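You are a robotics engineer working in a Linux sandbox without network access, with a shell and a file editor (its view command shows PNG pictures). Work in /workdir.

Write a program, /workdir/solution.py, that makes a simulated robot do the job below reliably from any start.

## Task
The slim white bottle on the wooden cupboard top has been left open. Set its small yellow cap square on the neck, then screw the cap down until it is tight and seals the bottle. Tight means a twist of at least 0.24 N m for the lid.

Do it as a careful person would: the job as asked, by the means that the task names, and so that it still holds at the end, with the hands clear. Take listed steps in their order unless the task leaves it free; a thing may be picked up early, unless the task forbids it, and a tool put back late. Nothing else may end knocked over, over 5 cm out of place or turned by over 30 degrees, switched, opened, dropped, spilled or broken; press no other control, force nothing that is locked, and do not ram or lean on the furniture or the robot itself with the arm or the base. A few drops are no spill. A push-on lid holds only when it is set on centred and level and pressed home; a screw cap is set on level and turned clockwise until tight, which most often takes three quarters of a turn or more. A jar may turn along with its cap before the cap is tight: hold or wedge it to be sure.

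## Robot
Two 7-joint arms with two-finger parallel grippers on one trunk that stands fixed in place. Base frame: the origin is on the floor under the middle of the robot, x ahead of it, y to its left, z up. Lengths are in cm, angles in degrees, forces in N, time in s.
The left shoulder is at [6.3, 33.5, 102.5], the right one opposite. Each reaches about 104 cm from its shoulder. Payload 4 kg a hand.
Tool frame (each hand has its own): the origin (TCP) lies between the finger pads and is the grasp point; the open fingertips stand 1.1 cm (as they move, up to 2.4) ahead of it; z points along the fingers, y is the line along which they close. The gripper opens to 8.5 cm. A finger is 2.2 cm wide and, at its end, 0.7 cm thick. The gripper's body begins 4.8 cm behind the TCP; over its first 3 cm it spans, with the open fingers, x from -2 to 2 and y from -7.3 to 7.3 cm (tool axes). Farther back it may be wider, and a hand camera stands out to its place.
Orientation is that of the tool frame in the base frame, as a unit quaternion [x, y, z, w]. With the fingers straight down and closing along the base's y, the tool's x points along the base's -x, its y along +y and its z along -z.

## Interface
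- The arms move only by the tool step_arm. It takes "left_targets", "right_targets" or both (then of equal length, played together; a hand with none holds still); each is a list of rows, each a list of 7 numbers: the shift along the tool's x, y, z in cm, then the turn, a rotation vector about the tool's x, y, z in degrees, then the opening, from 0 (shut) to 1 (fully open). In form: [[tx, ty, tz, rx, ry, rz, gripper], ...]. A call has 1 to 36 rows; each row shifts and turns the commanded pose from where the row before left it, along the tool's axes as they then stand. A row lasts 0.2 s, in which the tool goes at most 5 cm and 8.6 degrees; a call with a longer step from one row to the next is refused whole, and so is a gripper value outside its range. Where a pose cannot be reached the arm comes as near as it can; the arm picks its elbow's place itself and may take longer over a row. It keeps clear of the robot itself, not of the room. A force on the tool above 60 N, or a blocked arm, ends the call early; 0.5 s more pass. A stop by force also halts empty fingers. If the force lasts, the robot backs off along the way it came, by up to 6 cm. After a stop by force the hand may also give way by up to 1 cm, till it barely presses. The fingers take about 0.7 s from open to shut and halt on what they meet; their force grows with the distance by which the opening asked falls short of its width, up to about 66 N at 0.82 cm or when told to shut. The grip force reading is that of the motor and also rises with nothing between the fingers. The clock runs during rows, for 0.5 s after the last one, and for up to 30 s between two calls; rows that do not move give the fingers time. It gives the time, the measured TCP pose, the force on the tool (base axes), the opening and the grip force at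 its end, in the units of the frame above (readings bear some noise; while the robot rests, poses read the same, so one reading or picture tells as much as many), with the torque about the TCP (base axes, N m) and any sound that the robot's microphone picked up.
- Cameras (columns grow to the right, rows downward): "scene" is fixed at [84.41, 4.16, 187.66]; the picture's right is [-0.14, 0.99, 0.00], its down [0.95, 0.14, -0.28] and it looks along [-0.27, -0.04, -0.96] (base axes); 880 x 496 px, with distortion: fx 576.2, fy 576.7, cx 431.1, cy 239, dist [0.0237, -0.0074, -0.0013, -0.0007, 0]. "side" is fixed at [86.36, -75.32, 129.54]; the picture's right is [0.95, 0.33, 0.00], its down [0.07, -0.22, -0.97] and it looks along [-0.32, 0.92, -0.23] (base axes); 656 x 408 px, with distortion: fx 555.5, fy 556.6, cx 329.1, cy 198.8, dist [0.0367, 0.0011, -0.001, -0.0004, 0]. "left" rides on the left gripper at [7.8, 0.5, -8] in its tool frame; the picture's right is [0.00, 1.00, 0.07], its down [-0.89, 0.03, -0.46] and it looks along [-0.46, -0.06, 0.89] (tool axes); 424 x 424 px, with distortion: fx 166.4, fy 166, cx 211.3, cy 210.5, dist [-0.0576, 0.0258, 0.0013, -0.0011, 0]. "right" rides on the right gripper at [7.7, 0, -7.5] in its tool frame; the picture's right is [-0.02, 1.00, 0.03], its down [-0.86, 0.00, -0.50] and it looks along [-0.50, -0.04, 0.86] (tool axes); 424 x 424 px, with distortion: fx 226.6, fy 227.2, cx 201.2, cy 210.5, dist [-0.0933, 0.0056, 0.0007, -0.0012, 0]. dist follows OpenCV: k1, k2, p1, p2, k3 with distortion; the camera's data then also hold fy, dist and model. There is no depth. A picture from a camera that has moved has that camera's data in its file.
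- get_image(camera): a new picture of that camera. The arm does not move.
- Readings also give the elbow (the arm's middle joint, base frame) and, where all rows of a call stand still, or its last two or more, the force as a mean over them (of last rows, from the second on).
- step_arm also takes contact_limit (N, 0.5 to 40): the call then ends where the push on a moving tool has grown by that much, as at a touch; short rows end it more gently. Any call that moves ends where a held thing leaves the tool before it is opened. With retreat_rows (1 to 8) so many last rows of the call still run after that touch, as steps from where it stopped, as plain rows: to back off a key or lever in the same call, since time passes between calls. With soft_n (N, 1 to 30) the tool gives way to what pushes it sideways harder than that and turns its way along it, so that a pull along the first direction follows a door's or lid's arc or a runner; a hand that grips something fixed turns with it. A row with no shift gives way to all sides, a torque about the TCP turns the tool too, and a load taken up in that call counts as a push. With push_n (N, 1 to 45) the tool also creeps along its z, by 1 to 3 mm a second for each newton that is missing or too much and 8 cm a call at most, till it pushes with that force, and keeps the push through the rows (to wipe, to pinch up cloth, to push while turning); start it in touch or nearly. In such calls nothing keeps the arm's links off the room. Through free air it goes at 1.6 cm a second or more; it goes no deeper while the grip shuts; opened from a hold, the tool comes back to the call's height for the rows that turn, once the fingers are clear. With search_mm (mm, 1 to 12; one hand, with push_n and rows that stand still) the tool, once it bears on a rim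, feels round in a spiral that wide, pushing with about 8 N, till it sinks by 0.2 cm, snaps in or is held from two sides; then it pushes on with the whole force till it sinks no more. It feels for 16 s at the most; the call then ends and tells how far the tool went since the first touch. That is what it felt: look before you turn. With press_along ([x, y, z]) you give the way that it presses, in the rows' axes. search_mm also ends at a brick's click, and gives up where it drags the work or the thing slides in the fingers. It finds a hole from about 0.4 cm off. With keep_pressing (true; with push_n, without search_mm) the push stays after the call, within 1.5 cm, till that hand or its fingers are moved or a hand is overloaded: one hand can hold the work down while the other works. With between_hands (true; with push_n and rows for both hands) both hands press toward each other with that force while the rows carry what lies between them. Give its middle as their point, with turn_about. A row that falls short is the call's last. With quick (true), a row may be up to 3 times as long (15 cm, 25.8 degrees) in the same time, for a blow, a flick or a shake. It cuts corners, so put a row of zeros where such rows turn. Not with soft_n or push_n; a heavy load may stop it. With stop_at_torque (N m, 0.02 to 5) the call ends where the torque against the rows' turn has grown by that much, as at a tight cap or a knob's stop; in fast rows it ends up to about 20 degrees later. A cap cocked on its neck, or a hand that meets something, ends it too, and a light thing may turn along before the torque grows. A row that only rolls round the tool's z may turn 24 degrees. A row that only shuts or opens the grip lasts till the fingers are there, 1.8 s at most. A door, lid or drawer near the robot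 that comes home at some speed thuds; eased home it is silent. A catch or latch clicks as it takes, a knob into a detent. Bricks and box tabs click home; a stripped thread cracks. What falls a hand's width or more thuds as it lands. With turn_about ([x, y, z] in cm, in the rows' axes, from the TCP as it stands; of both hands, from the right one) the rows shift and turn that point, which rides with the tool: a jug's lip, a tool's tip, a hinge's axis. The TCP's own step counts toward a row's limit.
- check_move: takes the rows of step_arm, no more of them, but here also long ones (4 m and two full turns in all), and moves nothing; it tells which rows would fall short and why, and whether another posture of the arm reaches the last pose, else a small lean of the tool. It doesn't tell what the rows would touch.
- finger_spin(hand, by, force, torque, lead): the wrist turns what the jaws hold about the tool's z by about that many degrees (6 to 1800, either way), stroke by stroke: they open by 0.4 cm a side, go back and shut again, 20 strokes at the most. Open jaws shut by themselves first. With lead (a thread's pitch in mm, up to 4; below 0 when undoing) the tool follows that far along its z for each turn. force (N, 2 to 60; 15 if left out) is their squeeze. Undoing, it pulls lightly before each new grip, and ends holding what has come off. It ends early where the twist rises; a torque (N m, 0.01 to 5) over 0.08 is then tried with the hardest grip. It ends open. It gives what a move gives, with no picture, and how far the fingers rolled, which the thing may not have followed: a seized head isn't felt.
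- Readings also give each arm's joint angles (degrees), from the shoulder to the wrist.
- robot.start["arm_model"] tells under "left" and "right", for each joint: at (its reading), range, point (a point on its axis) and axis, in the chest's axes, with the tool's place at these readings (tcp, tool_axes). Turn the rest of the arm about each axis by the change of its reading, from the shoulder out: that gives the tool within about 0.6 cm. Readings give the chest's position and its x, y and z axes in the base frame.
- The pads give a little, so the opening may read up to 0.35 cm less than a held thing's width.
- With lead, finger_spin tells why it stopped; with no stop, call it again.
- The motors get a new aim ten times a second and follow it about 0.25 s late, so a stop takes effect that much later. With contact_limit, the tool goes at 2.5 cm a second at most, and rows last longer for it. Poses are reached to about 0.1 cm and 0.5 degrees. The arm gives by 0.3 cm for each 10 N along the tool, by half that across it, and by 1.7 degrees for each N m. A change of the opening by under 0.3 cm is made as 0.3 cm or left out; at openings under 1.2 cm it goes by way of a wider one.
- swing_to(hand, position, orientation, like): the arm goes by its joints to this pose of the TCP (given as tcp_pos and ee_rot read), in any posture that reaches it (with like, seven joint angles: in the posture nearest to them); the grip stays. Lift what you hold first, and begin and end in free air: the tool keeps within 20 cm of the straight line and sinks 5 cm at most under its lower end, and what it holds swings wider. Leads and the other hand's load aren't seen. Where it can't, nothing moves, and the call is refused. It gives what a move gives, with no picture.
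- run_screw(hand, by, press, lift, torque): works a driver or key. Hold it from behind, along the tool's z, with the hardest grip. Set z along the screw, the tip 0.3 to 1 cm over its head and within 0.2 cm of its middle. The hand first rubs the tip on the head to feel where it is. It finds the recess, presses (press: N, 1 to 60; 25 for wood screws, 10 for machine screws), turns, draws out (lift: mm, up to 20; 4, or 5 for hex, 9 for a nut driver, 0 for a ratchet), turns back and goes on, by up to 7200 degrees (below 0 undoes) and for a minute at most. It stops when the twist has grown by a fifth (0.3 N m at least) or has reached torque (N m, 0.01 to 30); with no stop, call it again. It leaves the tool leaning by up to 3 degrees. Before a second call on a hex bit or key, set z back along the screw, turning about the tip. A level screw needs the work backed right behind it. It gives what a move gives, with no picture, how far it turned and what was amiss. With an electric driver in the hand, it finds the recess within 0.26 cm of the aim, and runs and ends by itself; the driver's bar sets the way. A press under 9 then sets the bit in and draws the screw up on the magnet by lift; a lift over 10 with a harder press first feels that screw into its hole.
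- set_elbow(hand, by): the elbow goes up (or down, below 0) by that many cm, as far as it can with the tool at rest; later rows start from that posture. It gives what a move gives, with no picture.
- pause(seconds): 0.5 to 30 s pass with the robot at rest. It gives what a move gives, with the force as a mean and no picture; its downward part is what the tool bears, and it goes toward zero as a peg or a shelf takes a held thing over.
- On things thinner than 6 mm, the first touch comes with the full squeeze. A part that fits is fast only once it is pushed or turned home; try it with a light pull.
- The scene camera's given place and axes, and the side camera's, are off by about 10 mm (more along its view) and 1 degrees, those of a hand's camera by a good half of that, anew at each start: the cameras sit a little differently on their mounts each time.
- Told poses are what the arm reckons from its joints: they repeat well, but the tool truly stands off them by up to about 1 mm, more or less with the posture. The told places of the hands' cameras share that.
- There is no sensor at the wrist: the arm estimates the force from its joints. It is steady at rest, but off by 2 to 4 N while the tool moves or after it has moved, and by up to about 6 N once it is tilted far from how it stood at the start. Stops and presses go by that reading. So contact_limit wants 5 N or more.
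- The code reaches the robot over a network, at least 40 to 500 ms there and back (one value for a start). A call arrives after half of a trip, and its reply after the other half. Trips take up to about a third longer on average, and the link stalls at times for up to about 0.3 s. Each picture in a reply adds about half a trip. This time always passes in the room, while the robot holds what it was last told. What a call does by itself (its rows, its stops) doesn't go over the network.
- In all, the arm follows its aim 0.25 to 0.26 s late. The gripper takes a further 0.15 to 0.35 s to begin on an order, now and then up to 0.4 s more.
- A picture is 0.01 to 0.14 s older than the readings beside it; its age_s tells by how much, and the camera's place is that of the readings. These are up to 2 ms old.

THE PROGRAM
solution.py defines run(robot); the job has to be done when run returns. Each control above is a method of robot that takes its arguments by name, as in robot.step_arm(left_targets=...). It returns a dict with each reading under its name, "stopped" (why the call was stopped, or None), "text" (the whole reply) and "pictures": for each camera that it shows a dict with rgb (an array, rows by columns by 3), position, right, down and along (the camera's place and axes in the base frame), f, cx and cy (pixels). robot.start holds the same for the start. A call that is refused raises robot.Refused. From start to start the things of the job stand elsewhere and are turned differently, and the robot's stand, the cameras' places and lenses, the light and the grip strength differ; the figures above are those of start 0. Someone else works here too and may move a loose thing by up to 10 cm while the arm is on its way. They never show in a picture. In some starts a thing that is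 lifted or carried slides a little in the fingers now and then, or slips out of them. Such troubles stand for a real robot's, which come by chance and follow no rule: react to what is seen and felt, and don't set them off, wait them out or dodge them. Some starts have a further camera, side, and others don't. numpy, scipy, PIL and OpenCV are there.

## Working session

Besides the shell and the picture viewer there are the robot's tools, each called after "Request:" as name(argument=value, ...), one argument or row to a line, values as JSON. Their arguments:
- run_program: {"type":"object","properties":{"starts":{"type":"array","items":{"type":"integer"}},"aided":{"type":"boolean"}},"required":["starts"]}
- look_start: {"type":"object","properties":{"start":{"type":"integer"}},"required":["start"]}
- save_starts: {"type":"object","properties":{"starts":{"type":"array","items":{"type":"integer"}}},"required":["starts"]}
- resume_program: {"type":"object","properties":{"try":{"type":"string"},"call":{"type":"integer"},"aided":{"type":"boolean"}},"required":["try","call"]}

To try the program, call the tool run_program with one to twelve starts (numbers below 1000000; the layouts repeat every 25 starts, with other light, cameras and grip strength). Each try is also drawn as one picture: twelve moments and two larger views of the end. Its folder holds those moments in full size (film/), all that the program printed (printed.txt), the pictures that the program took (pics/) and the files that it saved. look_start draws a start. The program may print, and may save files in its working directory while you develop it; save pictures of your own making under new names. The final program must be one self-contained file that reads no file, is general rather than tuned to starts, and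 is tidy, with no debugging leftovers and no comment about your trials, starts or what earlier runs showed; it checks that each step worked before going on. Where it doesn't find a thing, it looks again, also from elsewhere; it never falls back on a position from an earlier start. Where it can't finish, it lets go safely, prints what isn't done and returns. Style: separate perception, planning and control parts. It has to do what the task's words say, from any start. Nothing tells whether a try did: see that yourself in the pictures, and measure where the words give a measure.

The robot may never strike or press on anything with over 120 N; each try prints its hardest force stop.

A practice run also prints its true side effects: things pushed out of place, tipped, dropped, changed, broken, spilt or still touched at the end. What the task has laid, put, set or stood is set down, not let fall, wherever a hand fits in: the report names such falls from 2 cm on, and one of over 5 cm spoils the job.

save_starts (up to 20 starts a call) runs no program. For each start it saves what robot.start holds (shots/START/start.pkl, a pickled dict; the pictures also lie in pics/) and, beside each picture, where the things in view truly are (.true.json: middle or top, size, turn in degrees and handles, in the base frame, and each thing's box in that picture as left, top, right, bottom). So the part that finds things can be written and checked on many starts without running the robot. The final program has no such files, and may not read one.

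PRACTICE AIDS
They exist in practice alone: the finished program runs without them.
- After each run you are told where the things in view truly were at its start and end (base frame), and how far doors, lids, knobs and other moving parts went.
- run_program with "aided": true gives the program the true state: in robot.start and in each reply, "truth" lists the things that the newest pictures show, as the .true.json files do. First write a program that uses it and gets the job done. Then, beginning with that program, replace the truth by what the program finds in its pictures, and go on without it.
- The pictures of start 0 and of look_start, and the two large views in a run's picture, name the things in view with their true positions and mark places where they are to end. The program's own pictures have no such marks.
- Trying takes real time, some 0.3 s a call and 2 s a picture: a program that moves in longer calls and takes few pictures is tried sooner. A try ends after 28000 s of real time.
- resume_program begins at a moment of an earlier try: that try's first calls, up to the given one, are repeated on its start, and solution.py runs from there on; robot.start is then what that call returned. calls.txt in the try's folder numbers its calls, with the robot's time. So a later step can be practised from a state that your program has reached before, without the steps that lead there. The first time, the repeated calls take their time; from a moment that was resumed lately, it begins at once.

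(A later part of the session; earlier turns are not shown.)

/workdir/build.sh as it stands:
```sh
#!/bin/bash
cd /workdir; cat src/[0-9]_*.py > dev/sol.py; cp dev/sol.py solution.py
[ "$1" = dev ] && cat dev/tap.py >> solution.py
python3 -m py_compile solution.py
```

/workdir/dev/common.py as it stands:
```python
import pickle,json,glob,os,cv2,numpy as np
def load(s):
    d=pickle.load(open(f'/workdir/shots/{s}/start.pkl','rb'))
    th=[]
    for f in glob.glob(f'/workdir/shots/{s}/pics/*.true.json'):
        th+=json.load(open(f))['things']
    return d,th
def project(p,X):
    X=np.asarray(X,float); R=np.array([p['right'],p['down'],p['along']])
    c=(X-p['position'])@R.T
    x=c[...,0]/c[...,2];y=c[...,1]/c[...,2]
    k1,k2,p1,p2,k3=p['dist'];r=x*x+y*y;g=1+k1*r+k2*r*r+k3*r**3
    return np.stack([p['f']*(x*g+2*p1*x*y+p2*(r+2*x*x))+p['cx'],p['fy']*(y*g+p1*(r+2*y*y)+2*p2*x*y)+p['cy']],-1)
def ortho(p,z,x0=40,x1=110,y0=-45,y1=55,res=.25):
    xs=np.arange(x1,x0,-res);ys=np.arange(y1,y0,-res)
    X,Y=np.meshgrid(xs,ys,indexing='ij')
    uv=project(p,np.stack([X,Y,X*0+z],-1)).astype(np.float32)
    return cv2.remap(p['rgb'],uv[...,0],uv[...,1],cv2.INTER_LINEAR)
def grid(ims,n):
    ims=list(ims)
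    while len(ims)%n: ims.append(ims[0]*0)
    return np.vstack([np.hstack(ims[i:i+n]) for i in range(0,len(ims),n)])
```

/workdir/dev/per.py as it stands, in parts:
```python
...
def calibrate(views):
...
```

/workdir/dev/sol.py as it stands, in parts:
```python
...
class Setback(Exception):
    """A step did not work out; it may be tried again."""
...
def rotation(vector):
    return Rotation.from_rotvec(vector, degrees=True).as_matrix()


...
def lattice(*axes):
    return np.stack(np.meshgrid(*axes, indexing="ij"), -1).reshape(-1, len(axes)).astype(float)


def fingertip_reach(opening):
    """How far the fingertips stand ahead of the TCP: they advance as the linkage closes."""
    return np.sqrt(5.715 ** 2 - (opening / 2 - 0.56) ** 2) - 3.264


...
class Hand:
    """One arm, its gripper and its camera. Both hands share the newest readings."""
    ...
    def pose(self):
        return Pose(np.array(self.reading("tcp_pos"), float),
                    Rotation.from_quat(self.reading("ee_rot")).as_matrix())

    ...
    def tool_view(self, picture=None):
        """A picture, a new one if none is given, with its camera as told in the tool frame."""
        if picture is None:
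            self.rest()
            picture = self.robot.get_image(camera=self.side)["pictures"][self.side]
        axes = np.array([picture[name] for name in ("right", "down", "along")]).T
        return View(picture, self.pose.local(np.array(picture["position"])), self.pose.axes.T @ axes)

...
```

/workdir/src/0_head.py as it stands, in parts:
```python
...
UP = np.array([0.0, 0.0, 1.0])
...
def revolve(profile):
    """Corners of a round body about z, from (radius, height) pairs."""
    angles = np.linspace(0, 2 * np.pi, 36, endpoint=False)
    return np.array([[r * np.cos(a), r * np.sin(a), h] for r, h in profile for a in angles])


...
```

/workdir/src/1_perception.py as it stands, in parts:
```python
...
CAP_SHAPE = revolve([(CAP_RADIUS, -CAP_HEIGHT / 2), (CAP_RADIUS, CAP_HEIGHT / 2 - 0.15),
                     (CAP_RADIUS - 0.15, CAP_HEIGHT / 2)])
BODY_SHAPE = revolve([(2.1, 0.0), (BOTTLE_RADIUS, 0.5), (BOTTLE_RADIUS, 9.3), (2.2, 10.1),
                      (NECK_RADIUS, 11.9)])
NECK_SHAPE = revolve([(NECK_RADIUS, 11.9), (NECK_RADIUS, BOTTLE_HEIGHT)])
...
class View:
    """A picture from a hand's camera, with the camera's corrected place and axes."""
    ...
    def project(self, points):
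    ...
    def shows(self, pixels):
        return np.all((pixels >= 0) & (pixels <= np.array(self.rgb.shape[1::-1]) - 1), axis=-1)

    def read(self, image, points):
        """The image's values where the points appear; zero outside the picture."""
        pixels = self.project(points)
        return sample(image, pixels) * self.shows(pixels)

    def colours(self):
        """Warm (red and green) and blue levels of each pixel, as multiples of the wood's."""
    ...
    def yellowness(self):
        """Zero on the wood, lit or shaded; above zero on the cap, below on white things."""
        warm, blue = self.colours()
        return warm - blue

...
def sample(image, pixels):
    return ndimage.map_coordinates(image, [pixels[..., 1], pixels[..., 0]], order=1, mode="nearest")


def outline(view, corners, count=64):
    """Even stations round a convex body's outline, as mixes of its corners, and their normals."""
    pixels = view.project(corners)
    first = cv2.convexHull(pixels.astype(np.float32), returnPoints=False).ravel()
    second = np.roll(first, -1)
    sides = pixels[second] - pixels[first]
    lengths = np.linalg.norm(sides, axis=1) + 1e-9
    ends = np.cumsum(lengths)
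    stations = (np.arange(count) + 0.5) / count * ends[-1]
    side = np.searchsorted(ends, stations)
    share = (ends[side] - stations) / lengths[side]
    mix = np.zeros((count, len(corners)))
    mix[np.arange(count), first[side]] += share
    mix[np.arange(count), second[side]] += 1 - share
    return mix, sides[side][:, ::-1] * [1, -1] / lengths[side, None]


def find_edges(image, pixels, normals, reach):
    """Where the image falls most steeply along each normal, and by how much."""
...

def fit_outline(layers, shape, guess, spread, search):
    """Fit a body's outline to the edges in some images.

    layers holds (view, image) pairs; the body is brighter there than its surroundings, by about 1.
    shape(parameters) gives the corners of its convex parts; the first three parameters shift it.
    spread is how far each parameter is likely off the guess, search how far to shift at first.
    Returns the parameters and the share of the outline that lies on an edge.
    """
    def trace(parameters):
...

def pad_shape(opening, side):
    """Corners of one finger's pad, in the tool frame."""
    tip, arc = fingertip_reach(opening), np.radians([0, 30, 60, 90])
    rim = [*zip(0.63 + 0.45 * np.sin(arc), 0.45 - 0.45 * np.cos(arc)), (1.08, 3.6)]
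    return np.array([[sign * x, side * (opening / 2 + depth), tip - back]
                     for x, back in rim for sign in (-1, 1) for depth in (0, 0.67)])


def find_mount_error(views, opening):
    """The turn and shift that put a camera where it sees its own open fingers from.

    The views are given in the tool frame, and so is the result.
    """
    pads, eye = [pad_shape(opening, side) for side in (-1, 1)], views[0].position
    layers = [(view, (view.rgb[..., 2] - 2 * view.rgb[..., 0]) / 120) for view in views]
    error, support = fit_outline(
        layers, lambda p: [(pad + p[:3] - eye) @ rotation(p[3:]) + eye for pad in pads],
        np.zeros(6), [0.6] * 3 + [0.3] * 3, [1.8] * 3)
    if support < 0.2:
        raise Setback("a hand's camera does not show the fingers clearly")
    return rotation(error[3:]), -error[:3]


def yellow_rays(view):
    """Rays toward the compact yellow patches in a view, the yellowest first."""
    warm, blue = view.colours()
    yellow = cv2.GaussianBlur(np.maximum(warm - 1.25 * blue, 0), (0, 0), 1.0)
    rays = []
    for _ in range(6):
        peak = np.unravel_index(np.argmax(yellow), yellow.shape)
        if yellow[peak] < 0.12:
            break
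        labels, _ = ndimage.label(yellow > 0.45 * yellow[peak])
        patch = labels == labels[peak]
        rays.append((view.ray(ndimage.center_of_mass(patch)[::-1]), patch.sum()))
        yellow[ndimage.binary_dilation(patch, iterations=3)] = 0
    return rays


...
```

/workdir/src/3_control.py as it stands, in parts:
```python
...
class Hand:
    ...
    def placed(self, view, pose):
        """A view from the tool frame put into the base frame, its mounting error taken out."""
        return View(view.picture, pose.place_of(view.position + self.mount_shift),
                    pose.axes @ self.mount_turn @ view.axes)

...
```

View /tmp/o.png

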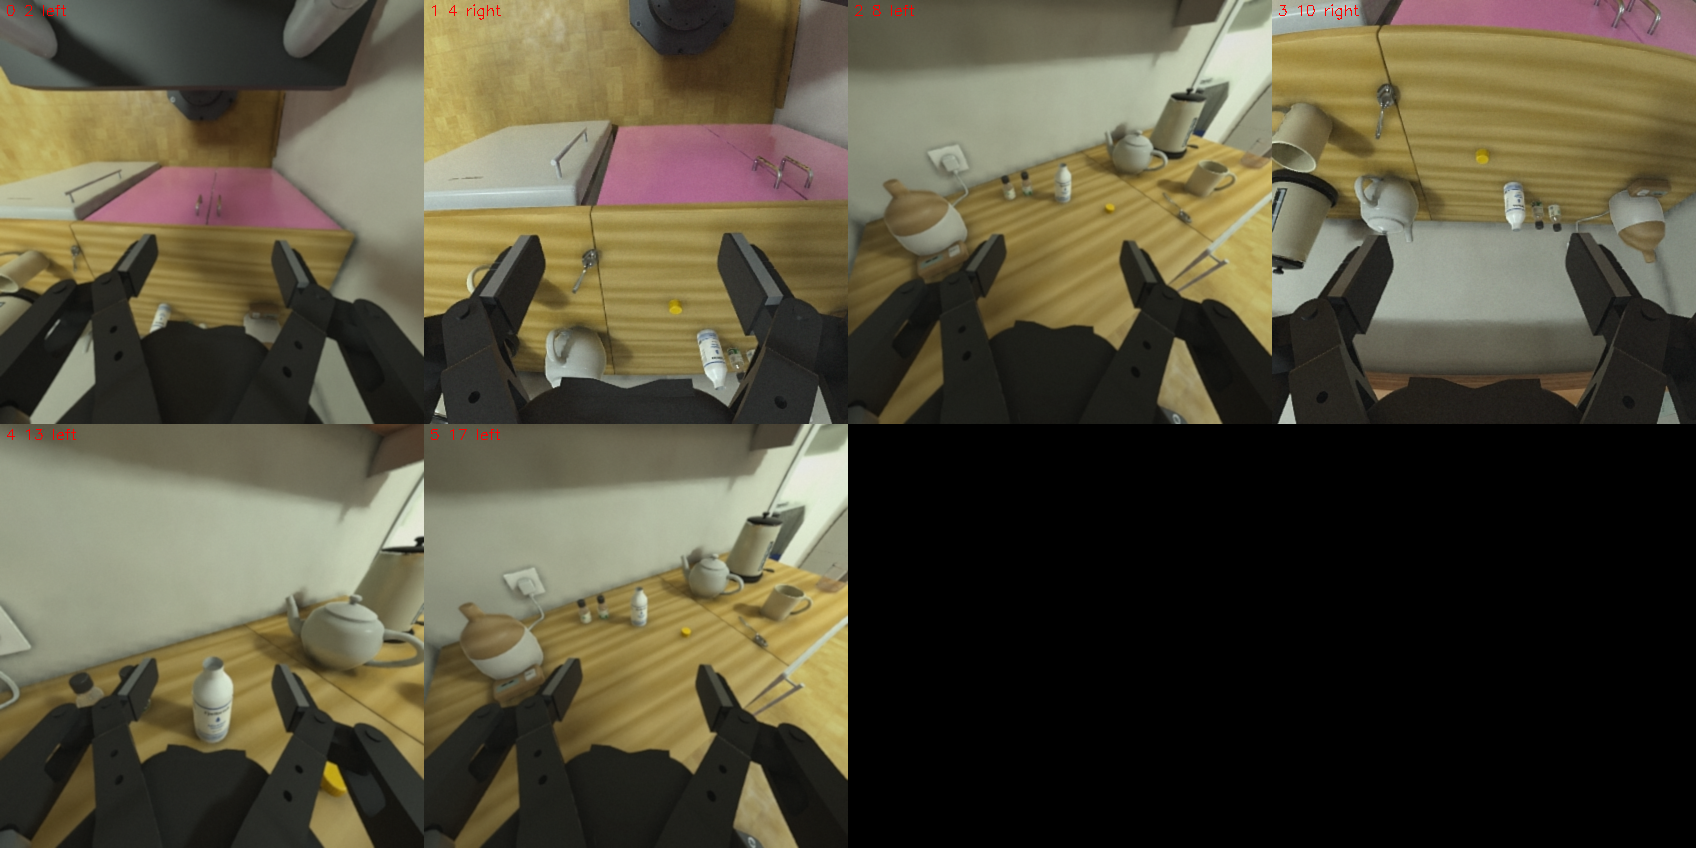

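```bash
cd /workdir && python3 - <<'E'
import re
p='src/1_perception.py'; s=open(p).read()
a=s.index('def fit_outline'); b=s.index('def pad_shape')
s=s[:a]+'''def fit_outline(layers, shape, guess, spread, search, bare=None):
    """Fit a body's outline to the edges in some images.

    layers holds (view, image) pairs; the body is brighter there than its surroundings, by about 1.
    shape(parameters) gives the corners of its convex parts; the first three parameters shift it.
    spread is how far each parameter is likely off the guess, search how far to shift at first.
    bare(points) tells which points of the guessed body nothing is in the way of.
    Returns the parameters and the share of the outline that lies on an edge.
    """
    def trace(parameters):
        traces = []
        for (view, image), (index, part) in itertools.product(layers, enumerate(shape(parameters))):
            mix, normals = outline(view, part)
            keep = view.shows(view.project(mix @ part))
            if bare is not None:
                keep &= bare(mix @ shape(guess)[index])
            traces.append((view, image, index, mix[keep], normals[keep]))
        return traces

    def misses(parameters, traces, edges):
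        parts = shape(parameters)
        return np.concatenate([((view.project(mix @ parts[index]) - edge) * normals).sum(axis=1)
                               for (view, _, index, mix, normals), edge in zip(traces, edges)])

    def softened(miss):
        return np.sign(miss) * np.sqrt(np.log1p((miss / 0.5) ** 2))

    guess = np.asarray(guess, float)
    shifts = lattice(*(np.linspace(-s, s, 21 if s else 1) for s in search))
    contrast = -0.5 * ((shifts / np.maximum(search, 1e-6)) ** 2).sum(axis=1)
    for view, image, index, mix, normals in trace(guess):
        pixels = view.project(mix @ shape(guess)[index] + shifts[:, None])
        step = sample(image, pixels - 2 * normals) - sample(image, pixels + 2 * normals)
        contrast += np.clip(step, -0.5, 0.5).sum(axis=1)
    parameters = guess.copy()
    parameters[:3] += shifts[np.argmax(contrast)]

    for reach in (5, 4, 3, 2):
        traces, parts = trace(parameters), shape(parameters)
        edges, strengths = zip(*(find_edges(image, view.project(mix @ parts[index]), normals, reach)
                                 for view, image, index, mix, normals in traces))
        trust = np.clip((np.concatenate(strengths) - 0.06) / 0.1, 0, 1)
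        parameters = least_squares(
            lambda p: np.append(0.6 * trust * softened(misses(p, traces, edges)), (p - guess) / spread),
            parameters).x
    on_edge = (np.abs(misses(parameters, traces, edges)) < 1) & (trust > 0.3)
    return parameters, on_edge.sum() / max(len(on_edge), 1)


'''+s[b:]
a=s.index('def find_mount_error'); b=s.index('def yellow_rays')
s=s[:a]+'''def find_mount_error(views, opening):
    """The turn and shift that put a camera where it sees its own open fingers from.

    The views are given in the tool frame, and so is the result.
    """
    def stands_free(points):
        return fingertip_reach(opening) - points[:, 2] < np.where(points[:, 0] > 0, 0.9, 3.0)

    pads, eye = [pad_shape(opening, side) for side in (-1, 1)], views[0].position
    layers = [(view, (view.rgb[..., 2] - 2 * view.rgb[..., 0]) / 120) for view in views]
    error, support = fit_outline(
        layers, lambda p: [(pad + p[:3] - eye) @ rotation(p[3:]) + eye for pad in pads],
        np.zeros(6), [0.6] * 3 + [0.3] * 3, [1.7] * 3, stands_free)
    if support < 0.4:
        raise Setback("a hand's camera does not show the fingers clearly")
    return rotation(error[3:]), -error[:3]


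'''+s[b:]
s=s.replace('count=64','count=80')
open(p,'w').write(s)
E
./build.sh dev; cd dev; cat > t_mount.py <<'E'
import sol, per; from sol import *; from common import load
np.set_printoptions(precision=2,suppress=True,linewidth=200)
fo=sol.fit_outline
sup=[]
def w(*a,**k):
    r=fo(*a,**k); sup.append(r[1]); return r
sol.fit_outline=w
D=[]
for s in range(40):
  d,_=load(s)
  for h in('left','right'):
    H=Hand(None,d,h); v=H.tool_view(d['pictures'][h])
    R,t=find_mount_error([v],d[h+'_grip_width'])
    m=per.calibrate([per.View(d['pictures'][h],H.pose.position,H.pose.axes,d[h+'_grip_width'])])[0]
    x=np.r_[t,Rotation.from_matrix(R).as_rotvec(degrees=True)]
    D.append(np.r_[x,x-m,sup[-1]])
    if abs(x-m)[:3].max()>.2: print(s,h,x,m,sup[-1])
D=np.array(D);print(D.mean(0),D.std(0),D.min(0),D.max(0),sep='\n')
E
python3 t_mount.py
```

```text
Traceback (most recent call last):
  File "/workdir/dev/t_mount.py", line 13, in <module>
    R,t=find_mount_error([v],d[h+'_grip_width'])
        ~~~~~~~~~~~~~~~~^^^^^^^^^^^^^^^^^^^^^^^^
  File "/workdir/dev/sol.py", line 266, in find_mount_error
    raise Setback("a hand's camera does not show the fingers clearly")
sol.Setback: a hand's camera does not show the fingers clearly
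```

```bash
cd /workdir/dev; sed -i 's/sup.append(r\[1\]); return r/sup.append(r[1]); return r[0],1/' t_mount.py; python3 t_mount.py
```

```text
[-0.04  0.03  0.09 -0.02 -0.01  0.01  0.04  0.    0.    0.01 -0.43  0.01  0.97]
[0.42 0.36 0.58 0.24 0.04 0.21 0.04 0.03 0.04 0.11 0.29 0.12 0.11]
[-1.02 -1.36 -1.22 -0.54 -0.11 -0.46 -0.05 -0.08 -0.06 -0.26 -1.44 -0.31  0.19]
[1.07 0.82 1.57 0.47 0.09 0.49 0.16 0.1  0.12 0.43 0.04 0.35 1.  ]
```

```bash
cd /workdir/dev; sed -i 's/if abs(x-m)\[:3\].max()>.2:/if abs(x-m)[:3].max()>.2 or sup[-1]<.85:/' t_mount.py; python3 t_mount.py; cd ..; sed -i 's/    if support < 0.4:\n        raise Setback("a hand/XX/' src/1_perception.py; ./build.sh dev
```

```text
17 right [ 0.  0.  0. -0. -0. -0.] [-0.04  0.08  0.03 -0.22  0.19 -0.  ] 0.19230769230769232
27 right [ 0.  0.  0. -0.  0. -0.] [ 0.03  0.02  0.05 -0.43  0.44  0.1 ] 0.44155844155844154
[-0.04  0.03  0.09 -0.02 -0.01  0.01  0.04  0.    0.    0.01 -0.43  0.01  0.97]
[0.42 0.36 0.58 0.24 0.04 0.21 0.04 0.03 0.04 0.11 0.29 0.12 0.11]
[-1.02 -1.36 -1.22 -0.54 -0.11 -0.46 -0.05 -0.08 -0.06 -0.26 -1.44 -0.31  0.19]
[1.07 0.82 1.57 0.47 0.09 0.49 0.16 0.1  0.12 0.43 0.04 0.35 1.  ]
```

Request:
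run_program(
  starts=[0],
  aided=true,
)

```text
start 0: the program ran to its end; ended at 151 s after 91 calls; force stops 0; side effects: none; picture: runs/009_start0/film.png
truly, at the start (base frame, cm): micellar water bottle middle [87.6, -4.3, 97.8], turned -103.0 degrees; teaspoon middle [65.6, -31.9, 91.8], turned 155.0 degrees; mug middle [65.2, -46.9, 95.9], turned -147.0 degrees; lid middle [75.5, -13.3, 92.0], turned 133.0 degrees
truly, at the end (base frame, cm): micellar water bottle middle [87.6, -4.3, 97.8], turned -103.0 degrees; scent diffuser mist key middle [82.5, 28.4, 94.8], slid to -0.0 (shut 0.0, open 0.2); teaspoon middle [65.6, -31.9, 91.8], turned 155.0 degrees; scent diffuser lid middle [90.7, 31.5, 103.9], turned to -0.0 degrees (shut 0.0, open 80.0); lid middle [75.5, -13.3, 92.0], turned 133.0 degrees; scent diffuser middle [88.9, 31.4, 96.3], turned -89.0 degrees; lid middle [95.9, 4.4, 98.6], turned -135.0 degrees; lid middle [97.3, 10.2, 98.6], turned -130.0 degrees; mug middle [65.2, -46.9, 95.9], turned -147.0 degrees
truly, parts that move: scent diffuser mist key slides from 0 (shut) to 2 (open) mm: -0 at the start, -0 to -0 on the way, -0 at the end; scent diffuser lid turns from 0 (shut) to 80 (open) degrees: -0 at the start, -0 to -0 on the way, -0 at the end
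Trying again: the bottle is not where it was
Trying again: the bottle is not where it was
Trying again: the bottle is not where it was
Trying again: the bottle is not where it was
Not done: set the cap on the neck, screw the cap tight, put the bottle back (the bottle is not where it was).
```

```bash
cd /workdir; head -40 runs/009_start0/log.txt | cut -c1-200
```

```text
>> run
 #2 shot 0 left ('mic', [87.6, -4.3, 97.8], -103.0, 0) ('lid', [75.5, -13.3, 92.0], 133.0, 0)
 #4 shot 1 right ('mic', [87.6, -4.3, 97.8], -103.0, 0) ('lid', [75.5, -13.3, 92.0], 133.0, 0)
>> survey
 #5 L 13.7 [58.05, 13.99, 117.99] F [-0.7, 0.9, 2.3] w 8.53 0.1 q67 [-30.8, -63.4] ey 32.71
 #6 R 15.5 [48.03, -16.06, 121.96] F [-1.1, -0.6, 0.7] w 8.53 0.1 q67 [67.7, 153.8] ey -33.09
 #8 shot 2 left ('mic', [87.6, -4.3, 97.8], -103.0, 0) ('lid', [75.5, -13.3, 92.0], 133.0, 0)
  = fit_outline ([-0.07 -0.02  0.5   0.02  0.01 -0.08] 0.89) 0.3s
  = find_mount_error (<(3, 3)> [ 0.07  0.02 -0.5 ]) 0.3s
 #10 shot 3 right ('mic', [87.6, -4.3, 97.8], -103.0, 0) ('lid', [75.5, -13.3, 92.0], 133.0, 0)
  = fit_outline ([ 0.76 -0.16 -0.28 -0.34 -0.05  0.45] 0.96) 0.3s
  = find_mount_error (<(3, 3)> [-0.76  0.16  0.28]) 0.3s
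  = fit_outline ([87.25 -4.32 89.33] 0.53) 0.4s
  = find_bottle [87.25 -4.32 89.33] 0.7s
  = find_front_edge [52.75 -0.01] 0.1s
  = find_clutter <(482, 3)> 0.0s
>> take_bottle
  = plan_hold_heading -33.07 0.0s
 #11 L 23.0 [80.59, 0.13, 108.89] F [-0.9, 0.5, 0.8] w 8.53 0.0 q67 [-51.7, -49.7] ey 11.61
 #13 shot 4 left ('mic', [87.6, -4.3, 97.8], -103.0, 0) ('lid', [75.5, -13.3, 92.0], 133.0, 0)
  = fit_outline ([88.34 -5.11 89.33] 0.43) 0.0s
  = find_bottle [88.34 -5.11 89.33] 0.0s
 #14 L 28.5 [82.49, -1.38, 101.82] F [-0.6, 0.9, 1.6] w 8.53 0.0 q67 [-55.3, -44.6] ey 9.4
 #16 shot 5 left ('mic', [87.6, -4.3, 97.8], -103.0, 0) ('lid', [75.5, -13.3, 92.0], 133.0, 0)
  = fit_outline ([88.37 -5.17 89.33] 0.29) 0.0s
  = find_bottle [88.37 -5.17 89.33] 0.1s
 #17 L 32.5 [84.99, -3.01, 97.28] F [-1.0, 0.4, 1.5] w 8.53 0.0 q67 [-54.2, -45.5] ey 8.5
 #19 shot 6 left ('mic', [87.6, -4.3, 97.8], -103.0, 0) ('lid', [75.5, -13.3, 92.0], 133.0, 0)
  = fit_outline ([88.99 -5.93 89.33] 0.30) 0.0s
  = find_bottle [88.99 -5.93 89.33] 0.0s
 #20 L 36.3 [88.97, -5.91, 96.75] F [-1.4, 0.1, 1.0] w 8.53 0.1 q67 [-45.6, -47.3] ey 8.89
 #22 shot 7 left ('mic', [87.6, -4.3, 97.8], -103.0, 0) ('lid', [75.5, -13.3, 92.0], 133.0, 0)
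  = fit_outline ([88.41 -5.49 89.33] 0.16) 0.0s
  = find_bottle None 0.1s
>> seek_bottle
 #23 L 40.5 [88.93, -5.89, 113.26] F [-1.2, 0.2, 1.8] w 8.53 0.0 q67 [-32.9, -61.5] ey 12.51
 #24 L 44.1 [58.0, 14.16, 117.93] F [-0.3, 1.2, 1.2] w 8.53 0.0 q67 [-31.0, -62.9] ey 32.8
 #26 shot 8 left ('mic', [87.6, -4.3, 97.8], -103.0, 0) ('lid', [75.5, -13.3, 92.0], 133.0, 0)
  = fit_outline ([87.8  -4.49 89.33] 0.51) 0.1s
  = find_bottle [87.8  -4.49 89.33] 0.1s
```

```bash
cd /workdir; python3 - <<'E'
p='src/1_perception.py'; s=open(p).read()
s=s.replace('''        parameters = least_squares(
            lambda p: np.append(0.6 * trust * softened(misses(p, traces, edges)), (p - guess) / spread),
            parameters).x
''','''        parameters = parameters + least_squares(
            lambda change: np.append(0.6 * trust * softened(misses(parameters + change, traces, edges)),
                                     (parameters + change - guess) / spread),
            np.zeros(len(guess))).x
''')
open(p,'w').write(s)
E
./build.sh dev; cd dev; cat > off.py <<'E'
import pickle,sys,glob,sol; from sol import *; from common import grid
np.set_printoptions(precision=2,suppress=True,linewidth=200)
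def rd(run):
    if '/' not in run: run=sorted(glob.glob(f'/workdir/runs/{run}*'))[0]
    S=pickle.load(open(f'{run}/shots.pkl','rb')); out=[]
    mounts={}
    for h in('left','right'):
        vs=[Hand(None,d,h).tool_view(d['pictures'][h]) for _,c,d in S[:4] if c==h]
        mounts[h]=find_mount_error(vs,8.53)
    for tag,c,d in S:
        if c not in mounts: out.append(None); continue
        H=Hand(None,d,c); H.mount_turn,H.mount_shift=mounts[c]
        v=H.placed(H.tool_view(d['pictures'][c]),H.pose); v.d=d; v.side=c; v.pose=H.pose; v.tag=tag; v.foot=v.cap=None
        for t in d.get('truth',[]):
            if t['name'][:3]=='mic': v.foot=np.array(t['centre'])-[0,0,6.65]; v.bt=t
            if t['name']=='lid' and max(t.get('size',[0]))>2.6: v.cap=np.array(t['centre']); v.ct=t
        out.append(v)
    return out
def draw(v,shapes,around,half=60,size=400,img=None):
    im=(np.asarray(v.picture['rgb'])[...,::-1] if img is None else cv2.cvtColor(np.clip(img*255,0,255).astype(np.uint8),cv2.COLOR_GRAY2BGR))
    c=v.project(around); k=size/(2*half)
    M=np.array([[k,0,size/2-k*c[0]],[0,k,size/2-k*c[1]]])
    im=cv2.warpAffine(np.ascontiguousarray(im),M,(size,size),flags=cv2.INTER_CUBIC)
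    for P,col in shapes:
        px=(v.project(P)-c)*k+size/2
        cv2.polylines(im,[cv2.convexHull((px*16).astype(np.int32))],True,col,1,cv2.LINE_AA,4)
    return im
E
cat > t1.py <<'E'
from off import *
V=rd('009'); ims=[];i2=[]
for v in V[2:8]:
    f=v.foot; c=f+6.6*UP; half=9*v.focal[0]/np.linalg.norm(v.position-c)
    ims.append(draw(v,[(BODY_SHAPE+f,(0,0,255)),(NECK_SHAPE+f,(0,0,255))],c,half,300))
    i2.append(draw(v,[],c,half,300,img=.3-v.yellowness()*.4))
for v in V[2:8]:
    f=v.foot; c=f+6.6*UP; half=9*v.focal[0]/np.linalg.norm(v.position-c)
    w,b=v.colours()
    i2.append(draw(v,[],c,half,300,img=(b/w-.6)/2))
cv2.imwrite('/tmp/o.png',grid(ims+i2,6))
E
python3 t1.py
```

```text
(no output)
```

View /tmp/o.png

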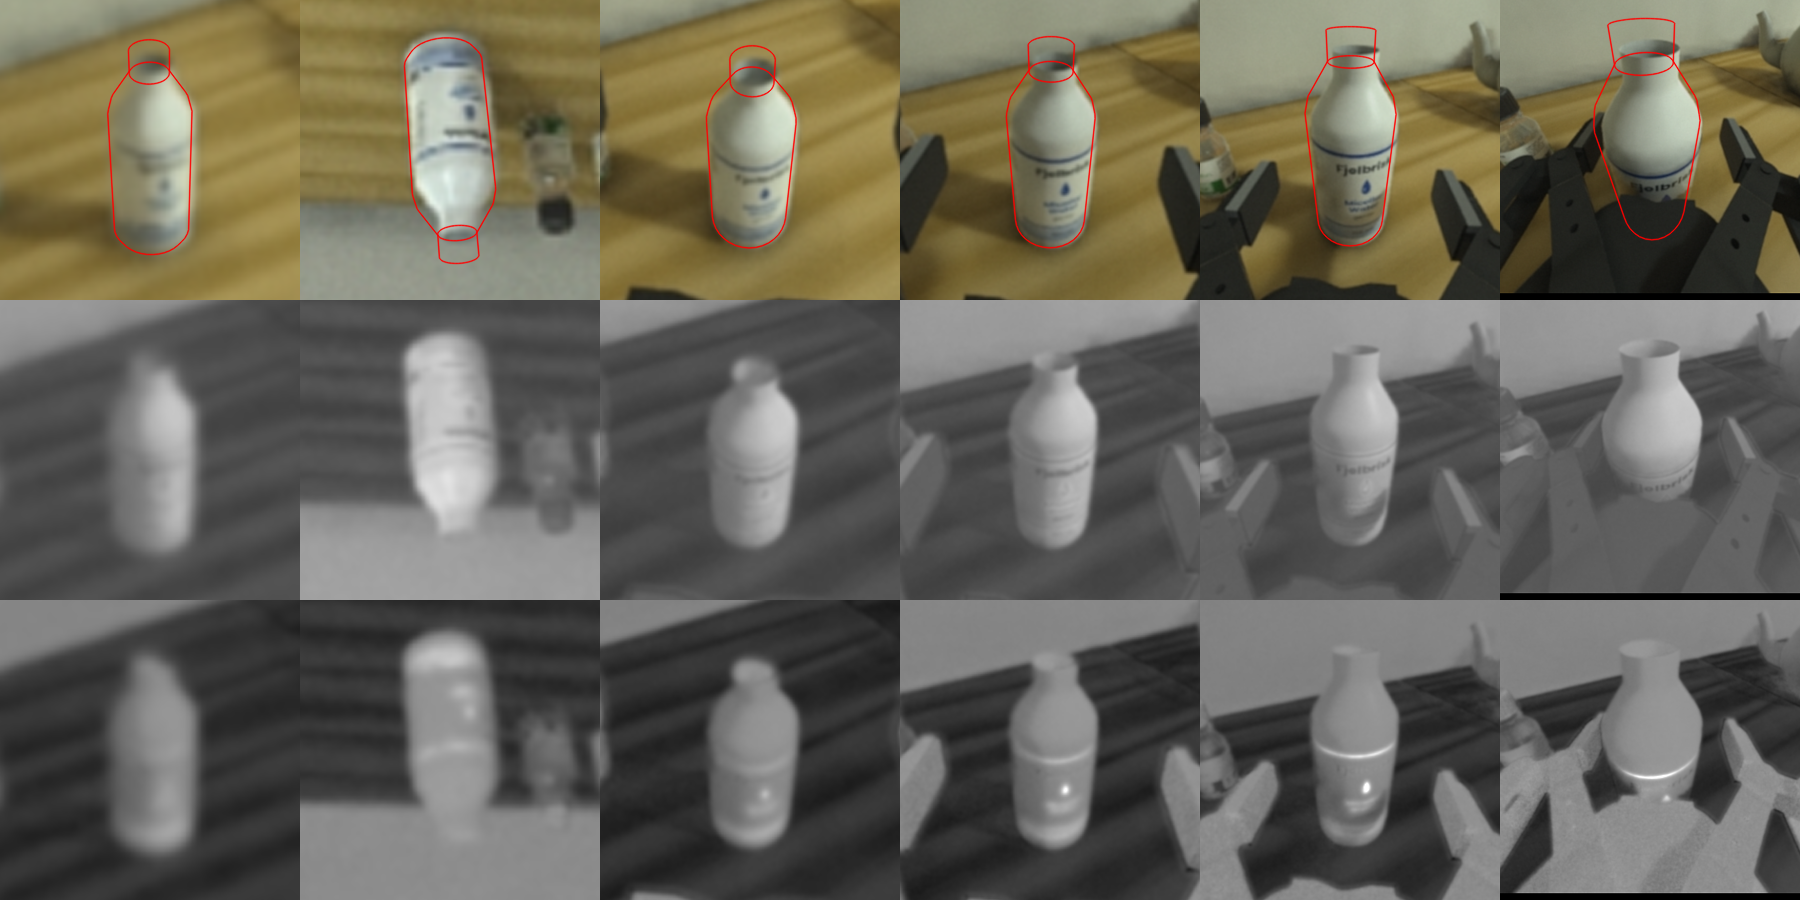

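```bash
cd /workdir/dev; cat > t1.py <<'E'
from off import *
from common import load
V=rd('009'); print(V[2].bt,V[2].ct)
for s in range(0,40):
    d,th=load(s); b=[t for t in th if t['name'][:3]=='mic'][:1]; c=[t for t in th if t['name']=='lid' and max(t['size'])>2.6][:1]
    print(s,[(t['centre'],t['size']) for t in b+c])
ims=[]
for v in V[4:8]:
    f=v.foot; c=f+9*UP; half=6*v.focal[0]/np.linalg.norm(v.position-c)
    ims.append(draw(v,[(revolve([(r,h)])+f,(0,0,255)) for r,h in((1.1,12.3),(1.1,11),(2.4,8))],c,half,450))
cv2.imwrite('/tmp/o.png',grid(ims,4))
E
python3 t1.py; ls ../runs ../runs/007_start0; cat ../runs/007_start0/printed.txt | cut -c1-220 | head -60
```

```text
{'name': 'micellar water bottle', 'centre': [87.6, -4.3, 97.8], 'size': [4.8, 4.8, 13.3], 'yaw': -103.0, 'tilt': 0, 'foot_top_z': [91.1, 104.4]} {'name': 'lid', 'centre': [75.5, -13.3, 92.0], 'size': [2.8, 2.8, 1.8], 'yaw': 133.0, 'tilt': 0, 'foot_top_z': [91.1, 92.9]}
0 [([87.6, -4.3, 97.8], [4.8, 4.8, 13.3]), ([75.5, -13.3, 92.0], [2.8, 2.8, 1.8])]
1 [([60.0, 2.9, 97.8], [4.8, 4.8, 13.3]), ([71.6, -1.7, 92.0], [2.8, 2.8, 1.8])]
2 [([67.0, 5.4, 97.3], [4.8, 4.8, 13.3])]
3 [([56.9, -15.5, 97.7], [4.8, 4.8, 13.3]), ([75.2, -10.4, 91.9], [2.8, 2.8, 1.8])]
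4 [([71.8, -2.4, 98.2], [4.8, 4.8, 13.3]), ([70.1, -9.2, 92.5], [2.8, 2.8, 1.8])]
5 [([84.3, -19.4, 96.9], [4.8, 4.8, 13.3])]
6 [([89.9, -15.8, 97.3], [4.8, 4.8, 13.3])]
7 [([86.0, -21.0, 96.9], [4.8, 4.8, 13.3]), ([73.4, -23.2, 91.2], [2.8, 2.8, 1.8])]
8 [([76.2, -17.6, 98.4], [4.8, 4.8, 13.3]), ([66.1, -19.1, 92.7], [2.8, 2.8, 1.8])]
9 [([83.5, -11.7, 96.7], [4.8, 4.8, 13.3]), ([72.2, -15.4, 90.9], [2.8, 2.8, 1.8])]
10 [([77.8, 10.6, 97.4], [4.8, 4.8, 13.3])]
11 [([87.5, -18.7, 97.5], [4.8, 4.8, 13.3])]
12 [([73.5, -3.8, 96.9], [4.8, 4.8, 13.3])]
13 [([92.3, 4.5, 97.9], [4.8, 4.8, 13.3]), ([67.9, -0.4, 92.2], [2.8, 2.8, 1.8])]
14 [([68.2, -1.0, 98.0], [4.8, 4.8, 13.3]), ([70.3, -8.4, 92.3], [2.8, 2.8, 1.8])]
15 [([84.3, 4.1, 98.4], [4.8, 4.8, 13.3])]
16 [([78.2, 10.4, 97.2], [4.8, 4.8, 13.3])]
17 [([81.1, 9.2, 97.6], [4.8, 4.8, 13.3]), ([63.9, -5.0, 91.9], [2.8, 2.8, 1.8])]
18 [([54.3, 6.0, 97.6], [4.8, 4.8, 13.3])]
19 [([63.5, 8.9, 98.5], [4.8, 4.8, 13.3])]
20 [([59.5, 5.4, 98.1], [4.8, 4.8, 13.3]), ([69.2, 4.6, 92.4], [2.8, 2.8, 1.8])]
21 [([72.4, 7.3, 97.4], [4.8, 4.8, 13.3])]
22 [([68.0, 2.8, 97.2], [4.8, 4.8, 13.3]), ([67.1, -7.0, 91.4], [2.8, 2.8, 1.8])]
23 [([88.6, 8.2, 97.6], [4.8, 4.8, 13.3])]
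24 [([63.4, 2.3, 97.9], [4.8, 4.8, 13.3])]
25 [([87.6, -4.3, 97.8], [4.8, 4.8, 13.3]), ([75.5, -13.3, 92.0], [2.8, 2.8, 1.8])]
26 [([60.0, 2.9, 97.8], [4.8, 4.8, 13.3]), ([71.6, -1.7, 92.0], [2.8, 2.8, 1.8])]
27 [([67.0, 5.4, 97.3], [4.8, 4.8, 13.3])]
28 [([56.9, -15.5, 97.7], [4.8, 4.8, 13.3])]
29 [([71.8, -2.4, 98.2], [4.8, 4.8, 13.3])]
30 [([84.3, -19.4, 96.9], [4.8, 4.8, 13.3])]
31 [([89.9, -15.8, 97.3], [4.8, 4.8, 13.3])]
32 [([86.0, -21.0, 96.9], [4.8, 4.8, 13.3])]
33 [([76.2, -17.6, 98.4], [4.8, 4.8, 13.3]), ([66.1, -19.1, 92.7], [2.8, 2.8, 1.8])]
34 [([83.5, -11.7, 96.7], [4.8, 4.8, 13.3]), ([72.2, -15.4, 90.9], [2.8, 2.8, 1.8])]
35 [([77.8, 10.6, 97.4], [4.8, 4.8, 13.3]), ([71.1, -1.5, 91.6], [2.8, 2.8, 1.8])]
36 [([87.5, -18.7, 97.5], [4.8, 4.8, 13.3])]
37 [([73.5, -3.8, 96.9], [4.8, 4.8, 13.3])]
38 [([92.3, 4.5, 97.9], [4.8, 4.8, 13.3]), ([67.9, -0.4, 92.2], [2.8, 2.8, 1.8])]
39 [([68.2, -1.0, 98.0], [4.8, 4.8, 13.3]), ([70.3, -8.4, 92.3], [2.8, 2.8, 1.8])]
../runs:
003_start0
004_start0
005_start0
006_start0
007_start0
008_start0
009_start0

../runs/007_start0:
calls.txt
film
film.png
printed.txt
solution.py
search 72.7 [60.18, -11.78, 106.1] -0.1 T 0.12 [-1.5, -0.4, 0.2] L 0.14 [([60.1, -11.8, 104.2], 133.0, 0)] the right tool went since the first touch: [-0.19, 0.21, -1.14] stopped in row 4 (right hand): it sank and bears 
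search 86.0 [60.19, -11.81, 106.1] -0.1 T -0.01 [-1.4, 0.5, 1.0] L 0.15 [([60.1, -11.8, 104.2], 133.0, 0)] the right tool went since the first touch: [0.38, -0.19, -1.15] stopped in row 4 (right hand): it sank and bears 
search 107.4 [59.55, -12.14, 106.12] -0.6 T 0.13 [6.4, 1.8, 7.1] L 0.22 [([59.6, -12.1, 104.2], 131.0, 1)] the right tool went since the first touch: [-0.5, -0.28, 0.01]
['stopped', 'text', 'time', "right joints allow a turn about the tool's z of", 'the right tool went since the first touch', 'chest position', 'chest axes', 'truth', 'pictures']
turn 114.0 [59.52, -12.21, 105.99] -100.7 T 0.0 [4.8, 0.8, 5.8] L 0.18 [([59.5, -12.1, 104.1], 31.0, 1)]
turn 121.1 [59.49, -12.16, 105.88] 159.8 T 0.15 [5.0, 0.7, 4.2] L 0.16 [([59.6, -12.1, 104.0], -69.0, 1)]
turn 142.9 [59.27, -11.65, 105.53] -54.3 T 0.1 [-1.2, 1.4, -0.8] L 0.14 [([59.8, -12.3, 104.1], 26.0, 1)] stopped in row 36 (right hand): the torque grew by the amount asked; the commanded pose is now the measured one
turn 151.7 [59.61, -11.63, 105.48] -108.1 T 0.03 [6.3, 1.0, 6.8] L 0.14 [([59.4, -12.4, 104.1], -28.0, 2)]
turn 162.6 [59.87, -12.07, 105.45] -162.3 T 0.07 [11.6, -1.6, 6.1] L 0.17 [([59.1, -12.3, 104.0], -82.0, 2)]
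```

View /tmp/o.png

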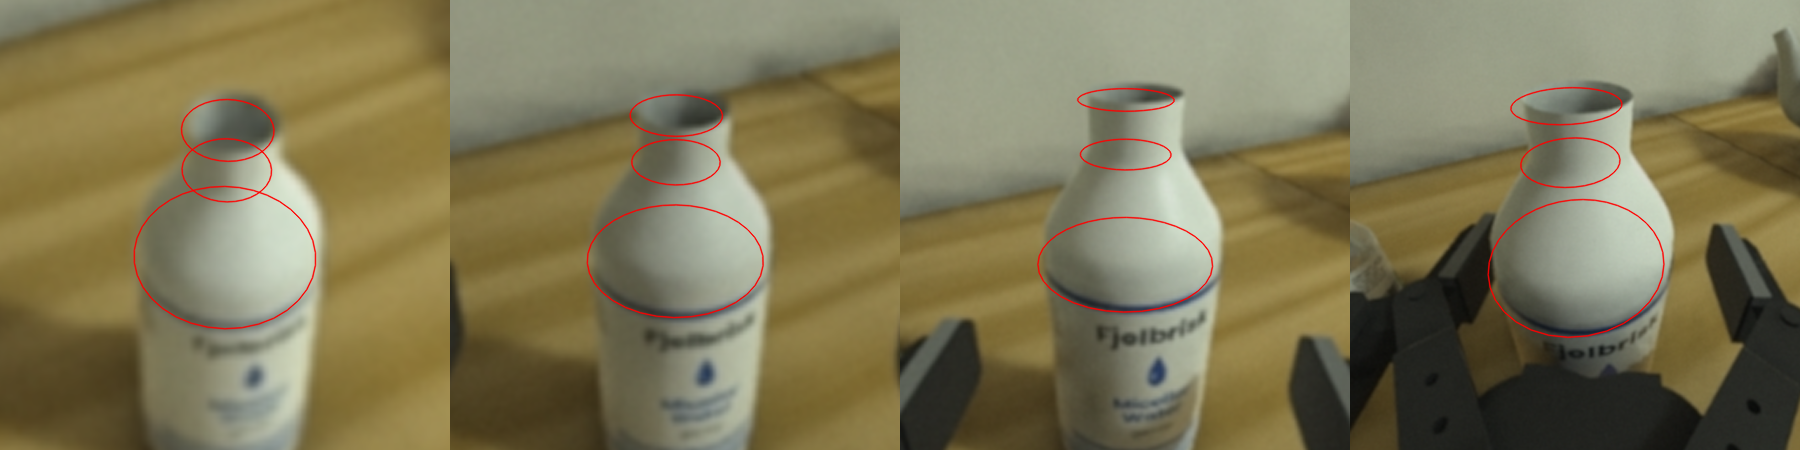

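```bash
cd /workdir/dev; ls ../runs/00[3-6]*; for r in 004 005 006; do python3 - <<E
import pickle,glob
f=glob.glob('/workdir/runs/${r}*/shots.pkl')
if f:
  S=pickle.load(open(f[0],'rb'))
  for i,(t,c,d) in enumerate(S): print('$r',i,t,c,d.get('left_tcp_pos'),d.get('right_tcp_pos'),[(x['name'][:3],x['centre']) for x in d.get('truth',[]) if x['name'][:3] in('mic','lid')])
E
done
```

```text
../runs/003_start0:
calls.txt
film
film.png
pics
printed.txt
shots.pkl
solution.py

../runs/004_start0:
calls.txt
film
film.png
pics
printed.txt
shots.pkl
solution.py

../runs/005_start0:
calls.txt
film
film.png
pics
printed.txt
shots.pkl
solution.py

../runs/006_start0:
calls.txt
film
film.png
pics
printed.txt
shots.pkl
solution.py
004 0 ready left [58.01, 14.03, 118.04] [40.39, -22.04, 115.53] [('mic', [87.6, -4.3, 97.8]), ('lid', [75.5, -13.3, 92.0]), ('lid', [95.9, 4.4, 98.6]), ('lid', [97.3, 10.2, 98.6])]
004 1 survey right [58.01, 14.02, 118.05] [48.01, -20.01, 119.99] [('mic', [87.6, -4.3, 97.8]), ('lid', [75.5, -13.3, 92.0]), ('lid', [95.9, 4.4, 98.6]), ('lid', [97.3, 10.2, 98.6])]
004 2 pre right [58.01, 14.01, 118.05] [72.81, -13.25, 101.26] [('mic', [87.6, -4.3, 97.8]), ('lid', [75.5, -13.3, 92.0]), ('lid', [95.9, 4.4, 98.6]), ('lid', [97.3, 10.2, 98.6])]
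004 3 pre2 right [58.0, 14.01, 118.05] [59.94, -12.07, 97.01] [('mic', [87.6, -4.3, 97.8]), ('lid', [60.0, -12.0, 92.0]), ('lid', [95.9, 4.4, 98.6]), ('lid', [97.3, 10.2, 98.6])]
004 4 held2 right [58.01, 14.01, 118.05] [60.04, -11.93, 93.98] [('mic', [87.6, -4.3, 97.8]), ('lid', [60.0, -12.0, 92.0]), ('lid', [95.9, 4.4, 98.6]), ('lid', [97.3, 10.2, 98.6])]
004 5 held3 right [58.01, 14.01, 118.05] [60.07, -11.95, 93.95] [('mic', [87.6, -4.3, 97.8]), ('lid', [60.0, -11.9, 92.0]), ('lid', [95.9, 4.4, 98.6]), ('lid', [97.3, 10.2, 98.6])]
004 6 park right [58.01, 14.02, 118.04] [56.89, -25.0, 110.09] [('mic', [87.6, -4.3, 97.8]), ('lid', [56.9, -25.0, 108.1]), ('lid', [95.9, 4.4, 98.6]), ('lid', [97.3, 10.2, 98.6])]
004 7 high left [80.62, -0.37, 111.68] [56.91, -24.97, 109.99] [('mic', [87.6, -4.3, 97.8]), ('lid', [56.9, -24.9, 108.1]), ('lid', [95.9, 4.4, 98.6]), ('lid', [97.3, 10.2, 98.6])]
004 8 pre left [80.67, -0.2, 98.94] [56.92, -24.97, 110.0] [('mic', [87.6, -4.3, 97.8]), ('lid', [56.9, -24.9, 108.1]), ('lid', [95.9, 4.4, 98.6]), ('lid', [97.3, 10.2, 98.6])]
004 9 at left [87.69, -4.35, 98.37] [56.91, -24.97, 110.0] [('mic', [87.6, -4.3, 97.8]), ('lid', [56.9, -24.9, 108.1]), ('lid', [95.9, 4.4, 98.6]), ('lid', [97.3, 10.2, 98.6])]
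004 10 held left [87.63, -4.36, 98.45] [56.91, -24.97, 109.99] [('mic', [87.7, -4.2, 97.8]), ('lid', [56.9, -24.9, 108.1]), ('lid', [95.9, 4.4, 98.6]), ('lid', [97.3, 10.2, 98.6])]
004 11 overW left [59.97, -12.05, 99.1] [56.92, -24.97, 109.99] [('mic', [60.1, -11.9, 98.4]), ('lid', [56.9, -24.9, 108.1]), ('lid', [95.9, 4.4, 98.6]), ('lid', [97.3, 10.2, 98.6])]
004 12 atW left [60.06, -12.04, 98.48] [56.91, -24.97, 110.0] [('mic', [60.1, -11.9, 97.8]), ('lid', [56.9, -24.9, 108.1]), ('lid', [95.9, 4.4, 98.6]), ('lid', [97.3, 10.2, 98.6])]
004 13 hover left [60.05, -12.04, 98.47] [60.01, -12.05, 108.6] [('mic', [60.1, -11.9, 97.8]), ('lid', [60.0, -12.0, 106.7]), ('lid', [95.9, 4.4, 98.6]), ('lid', [97.3, 10.2, 98.6])]
004 14 hover right [60.05, -12.04, 98.47] [60.01, -12.05, 108.6] [('mic', [60.1, -11.9, 97.8]), ('lid', [59.9, -12.0, 106.7]), ('lid', [95.9, 4.4, 98.6]), ('lid', [97.3, 10.2, 98.6])]
004 15 hover scene [60.05, -12.04, 98.47] [60.01, -12.05, 108.6] [('mic', [60.1, -11.9, 97.8]), ('lid', [60.0, -12.0, 106.7]), ('lid', [95.9, 4.4, 98.6]), ('lid', [97.3, 10.2, 98.6])]
004 16 hover side [60.05, -12.04, 98.47] [60.01, -12.05, 108.6] [('mic', [60.1, -11.9, 97.8]), ('lid', [60.0, -12.0, 106.7]), ('lid', [95.9, 4.4, 98.6]), ('lid', [97.3, 10.2, 98.6])]
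005 0 on left [60.04, -12.03, 98.47] [59.99, -11.97, 107.25] [('mic', [60.1, -11.9, 97.8]), ('lid', [59.9, -11.9, 105.3]), ('lid', [95.9, 4.4, 98.6]), ('lid', [97.3, 10.2, 98.6])]
005 1 turn left [59.98, -12.04, 98.45] [60.03, -11.98, 106.06] [('mic', [60.1, -11.9, 97.8]), ('lid', [60.1, -11.9, 104.2]), ('lid', [95.9, 4.4, 98.6]), ('lid', [97.3, 10.2, 98.6])]
005 2 turn left [60.0, -12.03, 98.45] [60.05, -11.94, 105.96] [('mic', [60.1, -11.9, 97.8]), ('lid', [60.1, -11.9, 104.1]), ('lid', [95.9, 4.4, 98.6]), ('lid', [97.3, 10.2, 98.6])]
005 3 turn left [59.98, -12.04, 98.45] [60.04, -11.94, 105.87] [('mic', [60.1, -11.9, 97.8]), ('lid', [60.1, -11.9, 104.0]), ('lid', [95.9, 4.4, 98.6]), ('lid', [97.3, 10.2, 98.6])]
006 0 turn left [59.93, -12.04, 98.44] [60.07, -11.75, 105.1] [('mic', [60.0, -12.0, 97.8]), ('lid', [60.0, -12.0, 103.9]), ('lid', [95.9, 4.4, 98.6]), ('lid', [97.3, 10.2, 98.6])]
```

```bash
cd /workdir/dev; cat > t1.py <<'E'
from off import *
V=rd('009')
S=pickle.load(open('/workdir/runs/009_start0/shots.pkl','rb'))[:4]
for r,idx in(('004',(8,9,13,14)),('005',(0,1)),('006',(0,))):
    T=pickle.load(open(f'/workdir/runs/{r}_start0/shots.pkl','rb')); S+=[T[i] for i in idx]
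import os; os.makedirs('/tmp/mix',exist_ok=True); pickle.dump(S,open('/tmp/mix/shots.pkl','wb'))
V=rd('/tmp/mix')
ims=[]
for v in V[4:]:
    f=v.foot; c=f+12*UP; half=5*v.focal[0]/np.linalg.norm(v.position-c)
    ims.append(draw(v,[(revolve([(r,h)])+f,(0,0,255)) for r,h in((1.1,13.3),(1.1,12.5))]+[(CAP_SHAPE+v.cap,(255,0,0))],c,half,450))
cv2.imwrite('/tmp/o.png',grid(ims,4))
E
python3 t1.py
```

```text
(no output)
```

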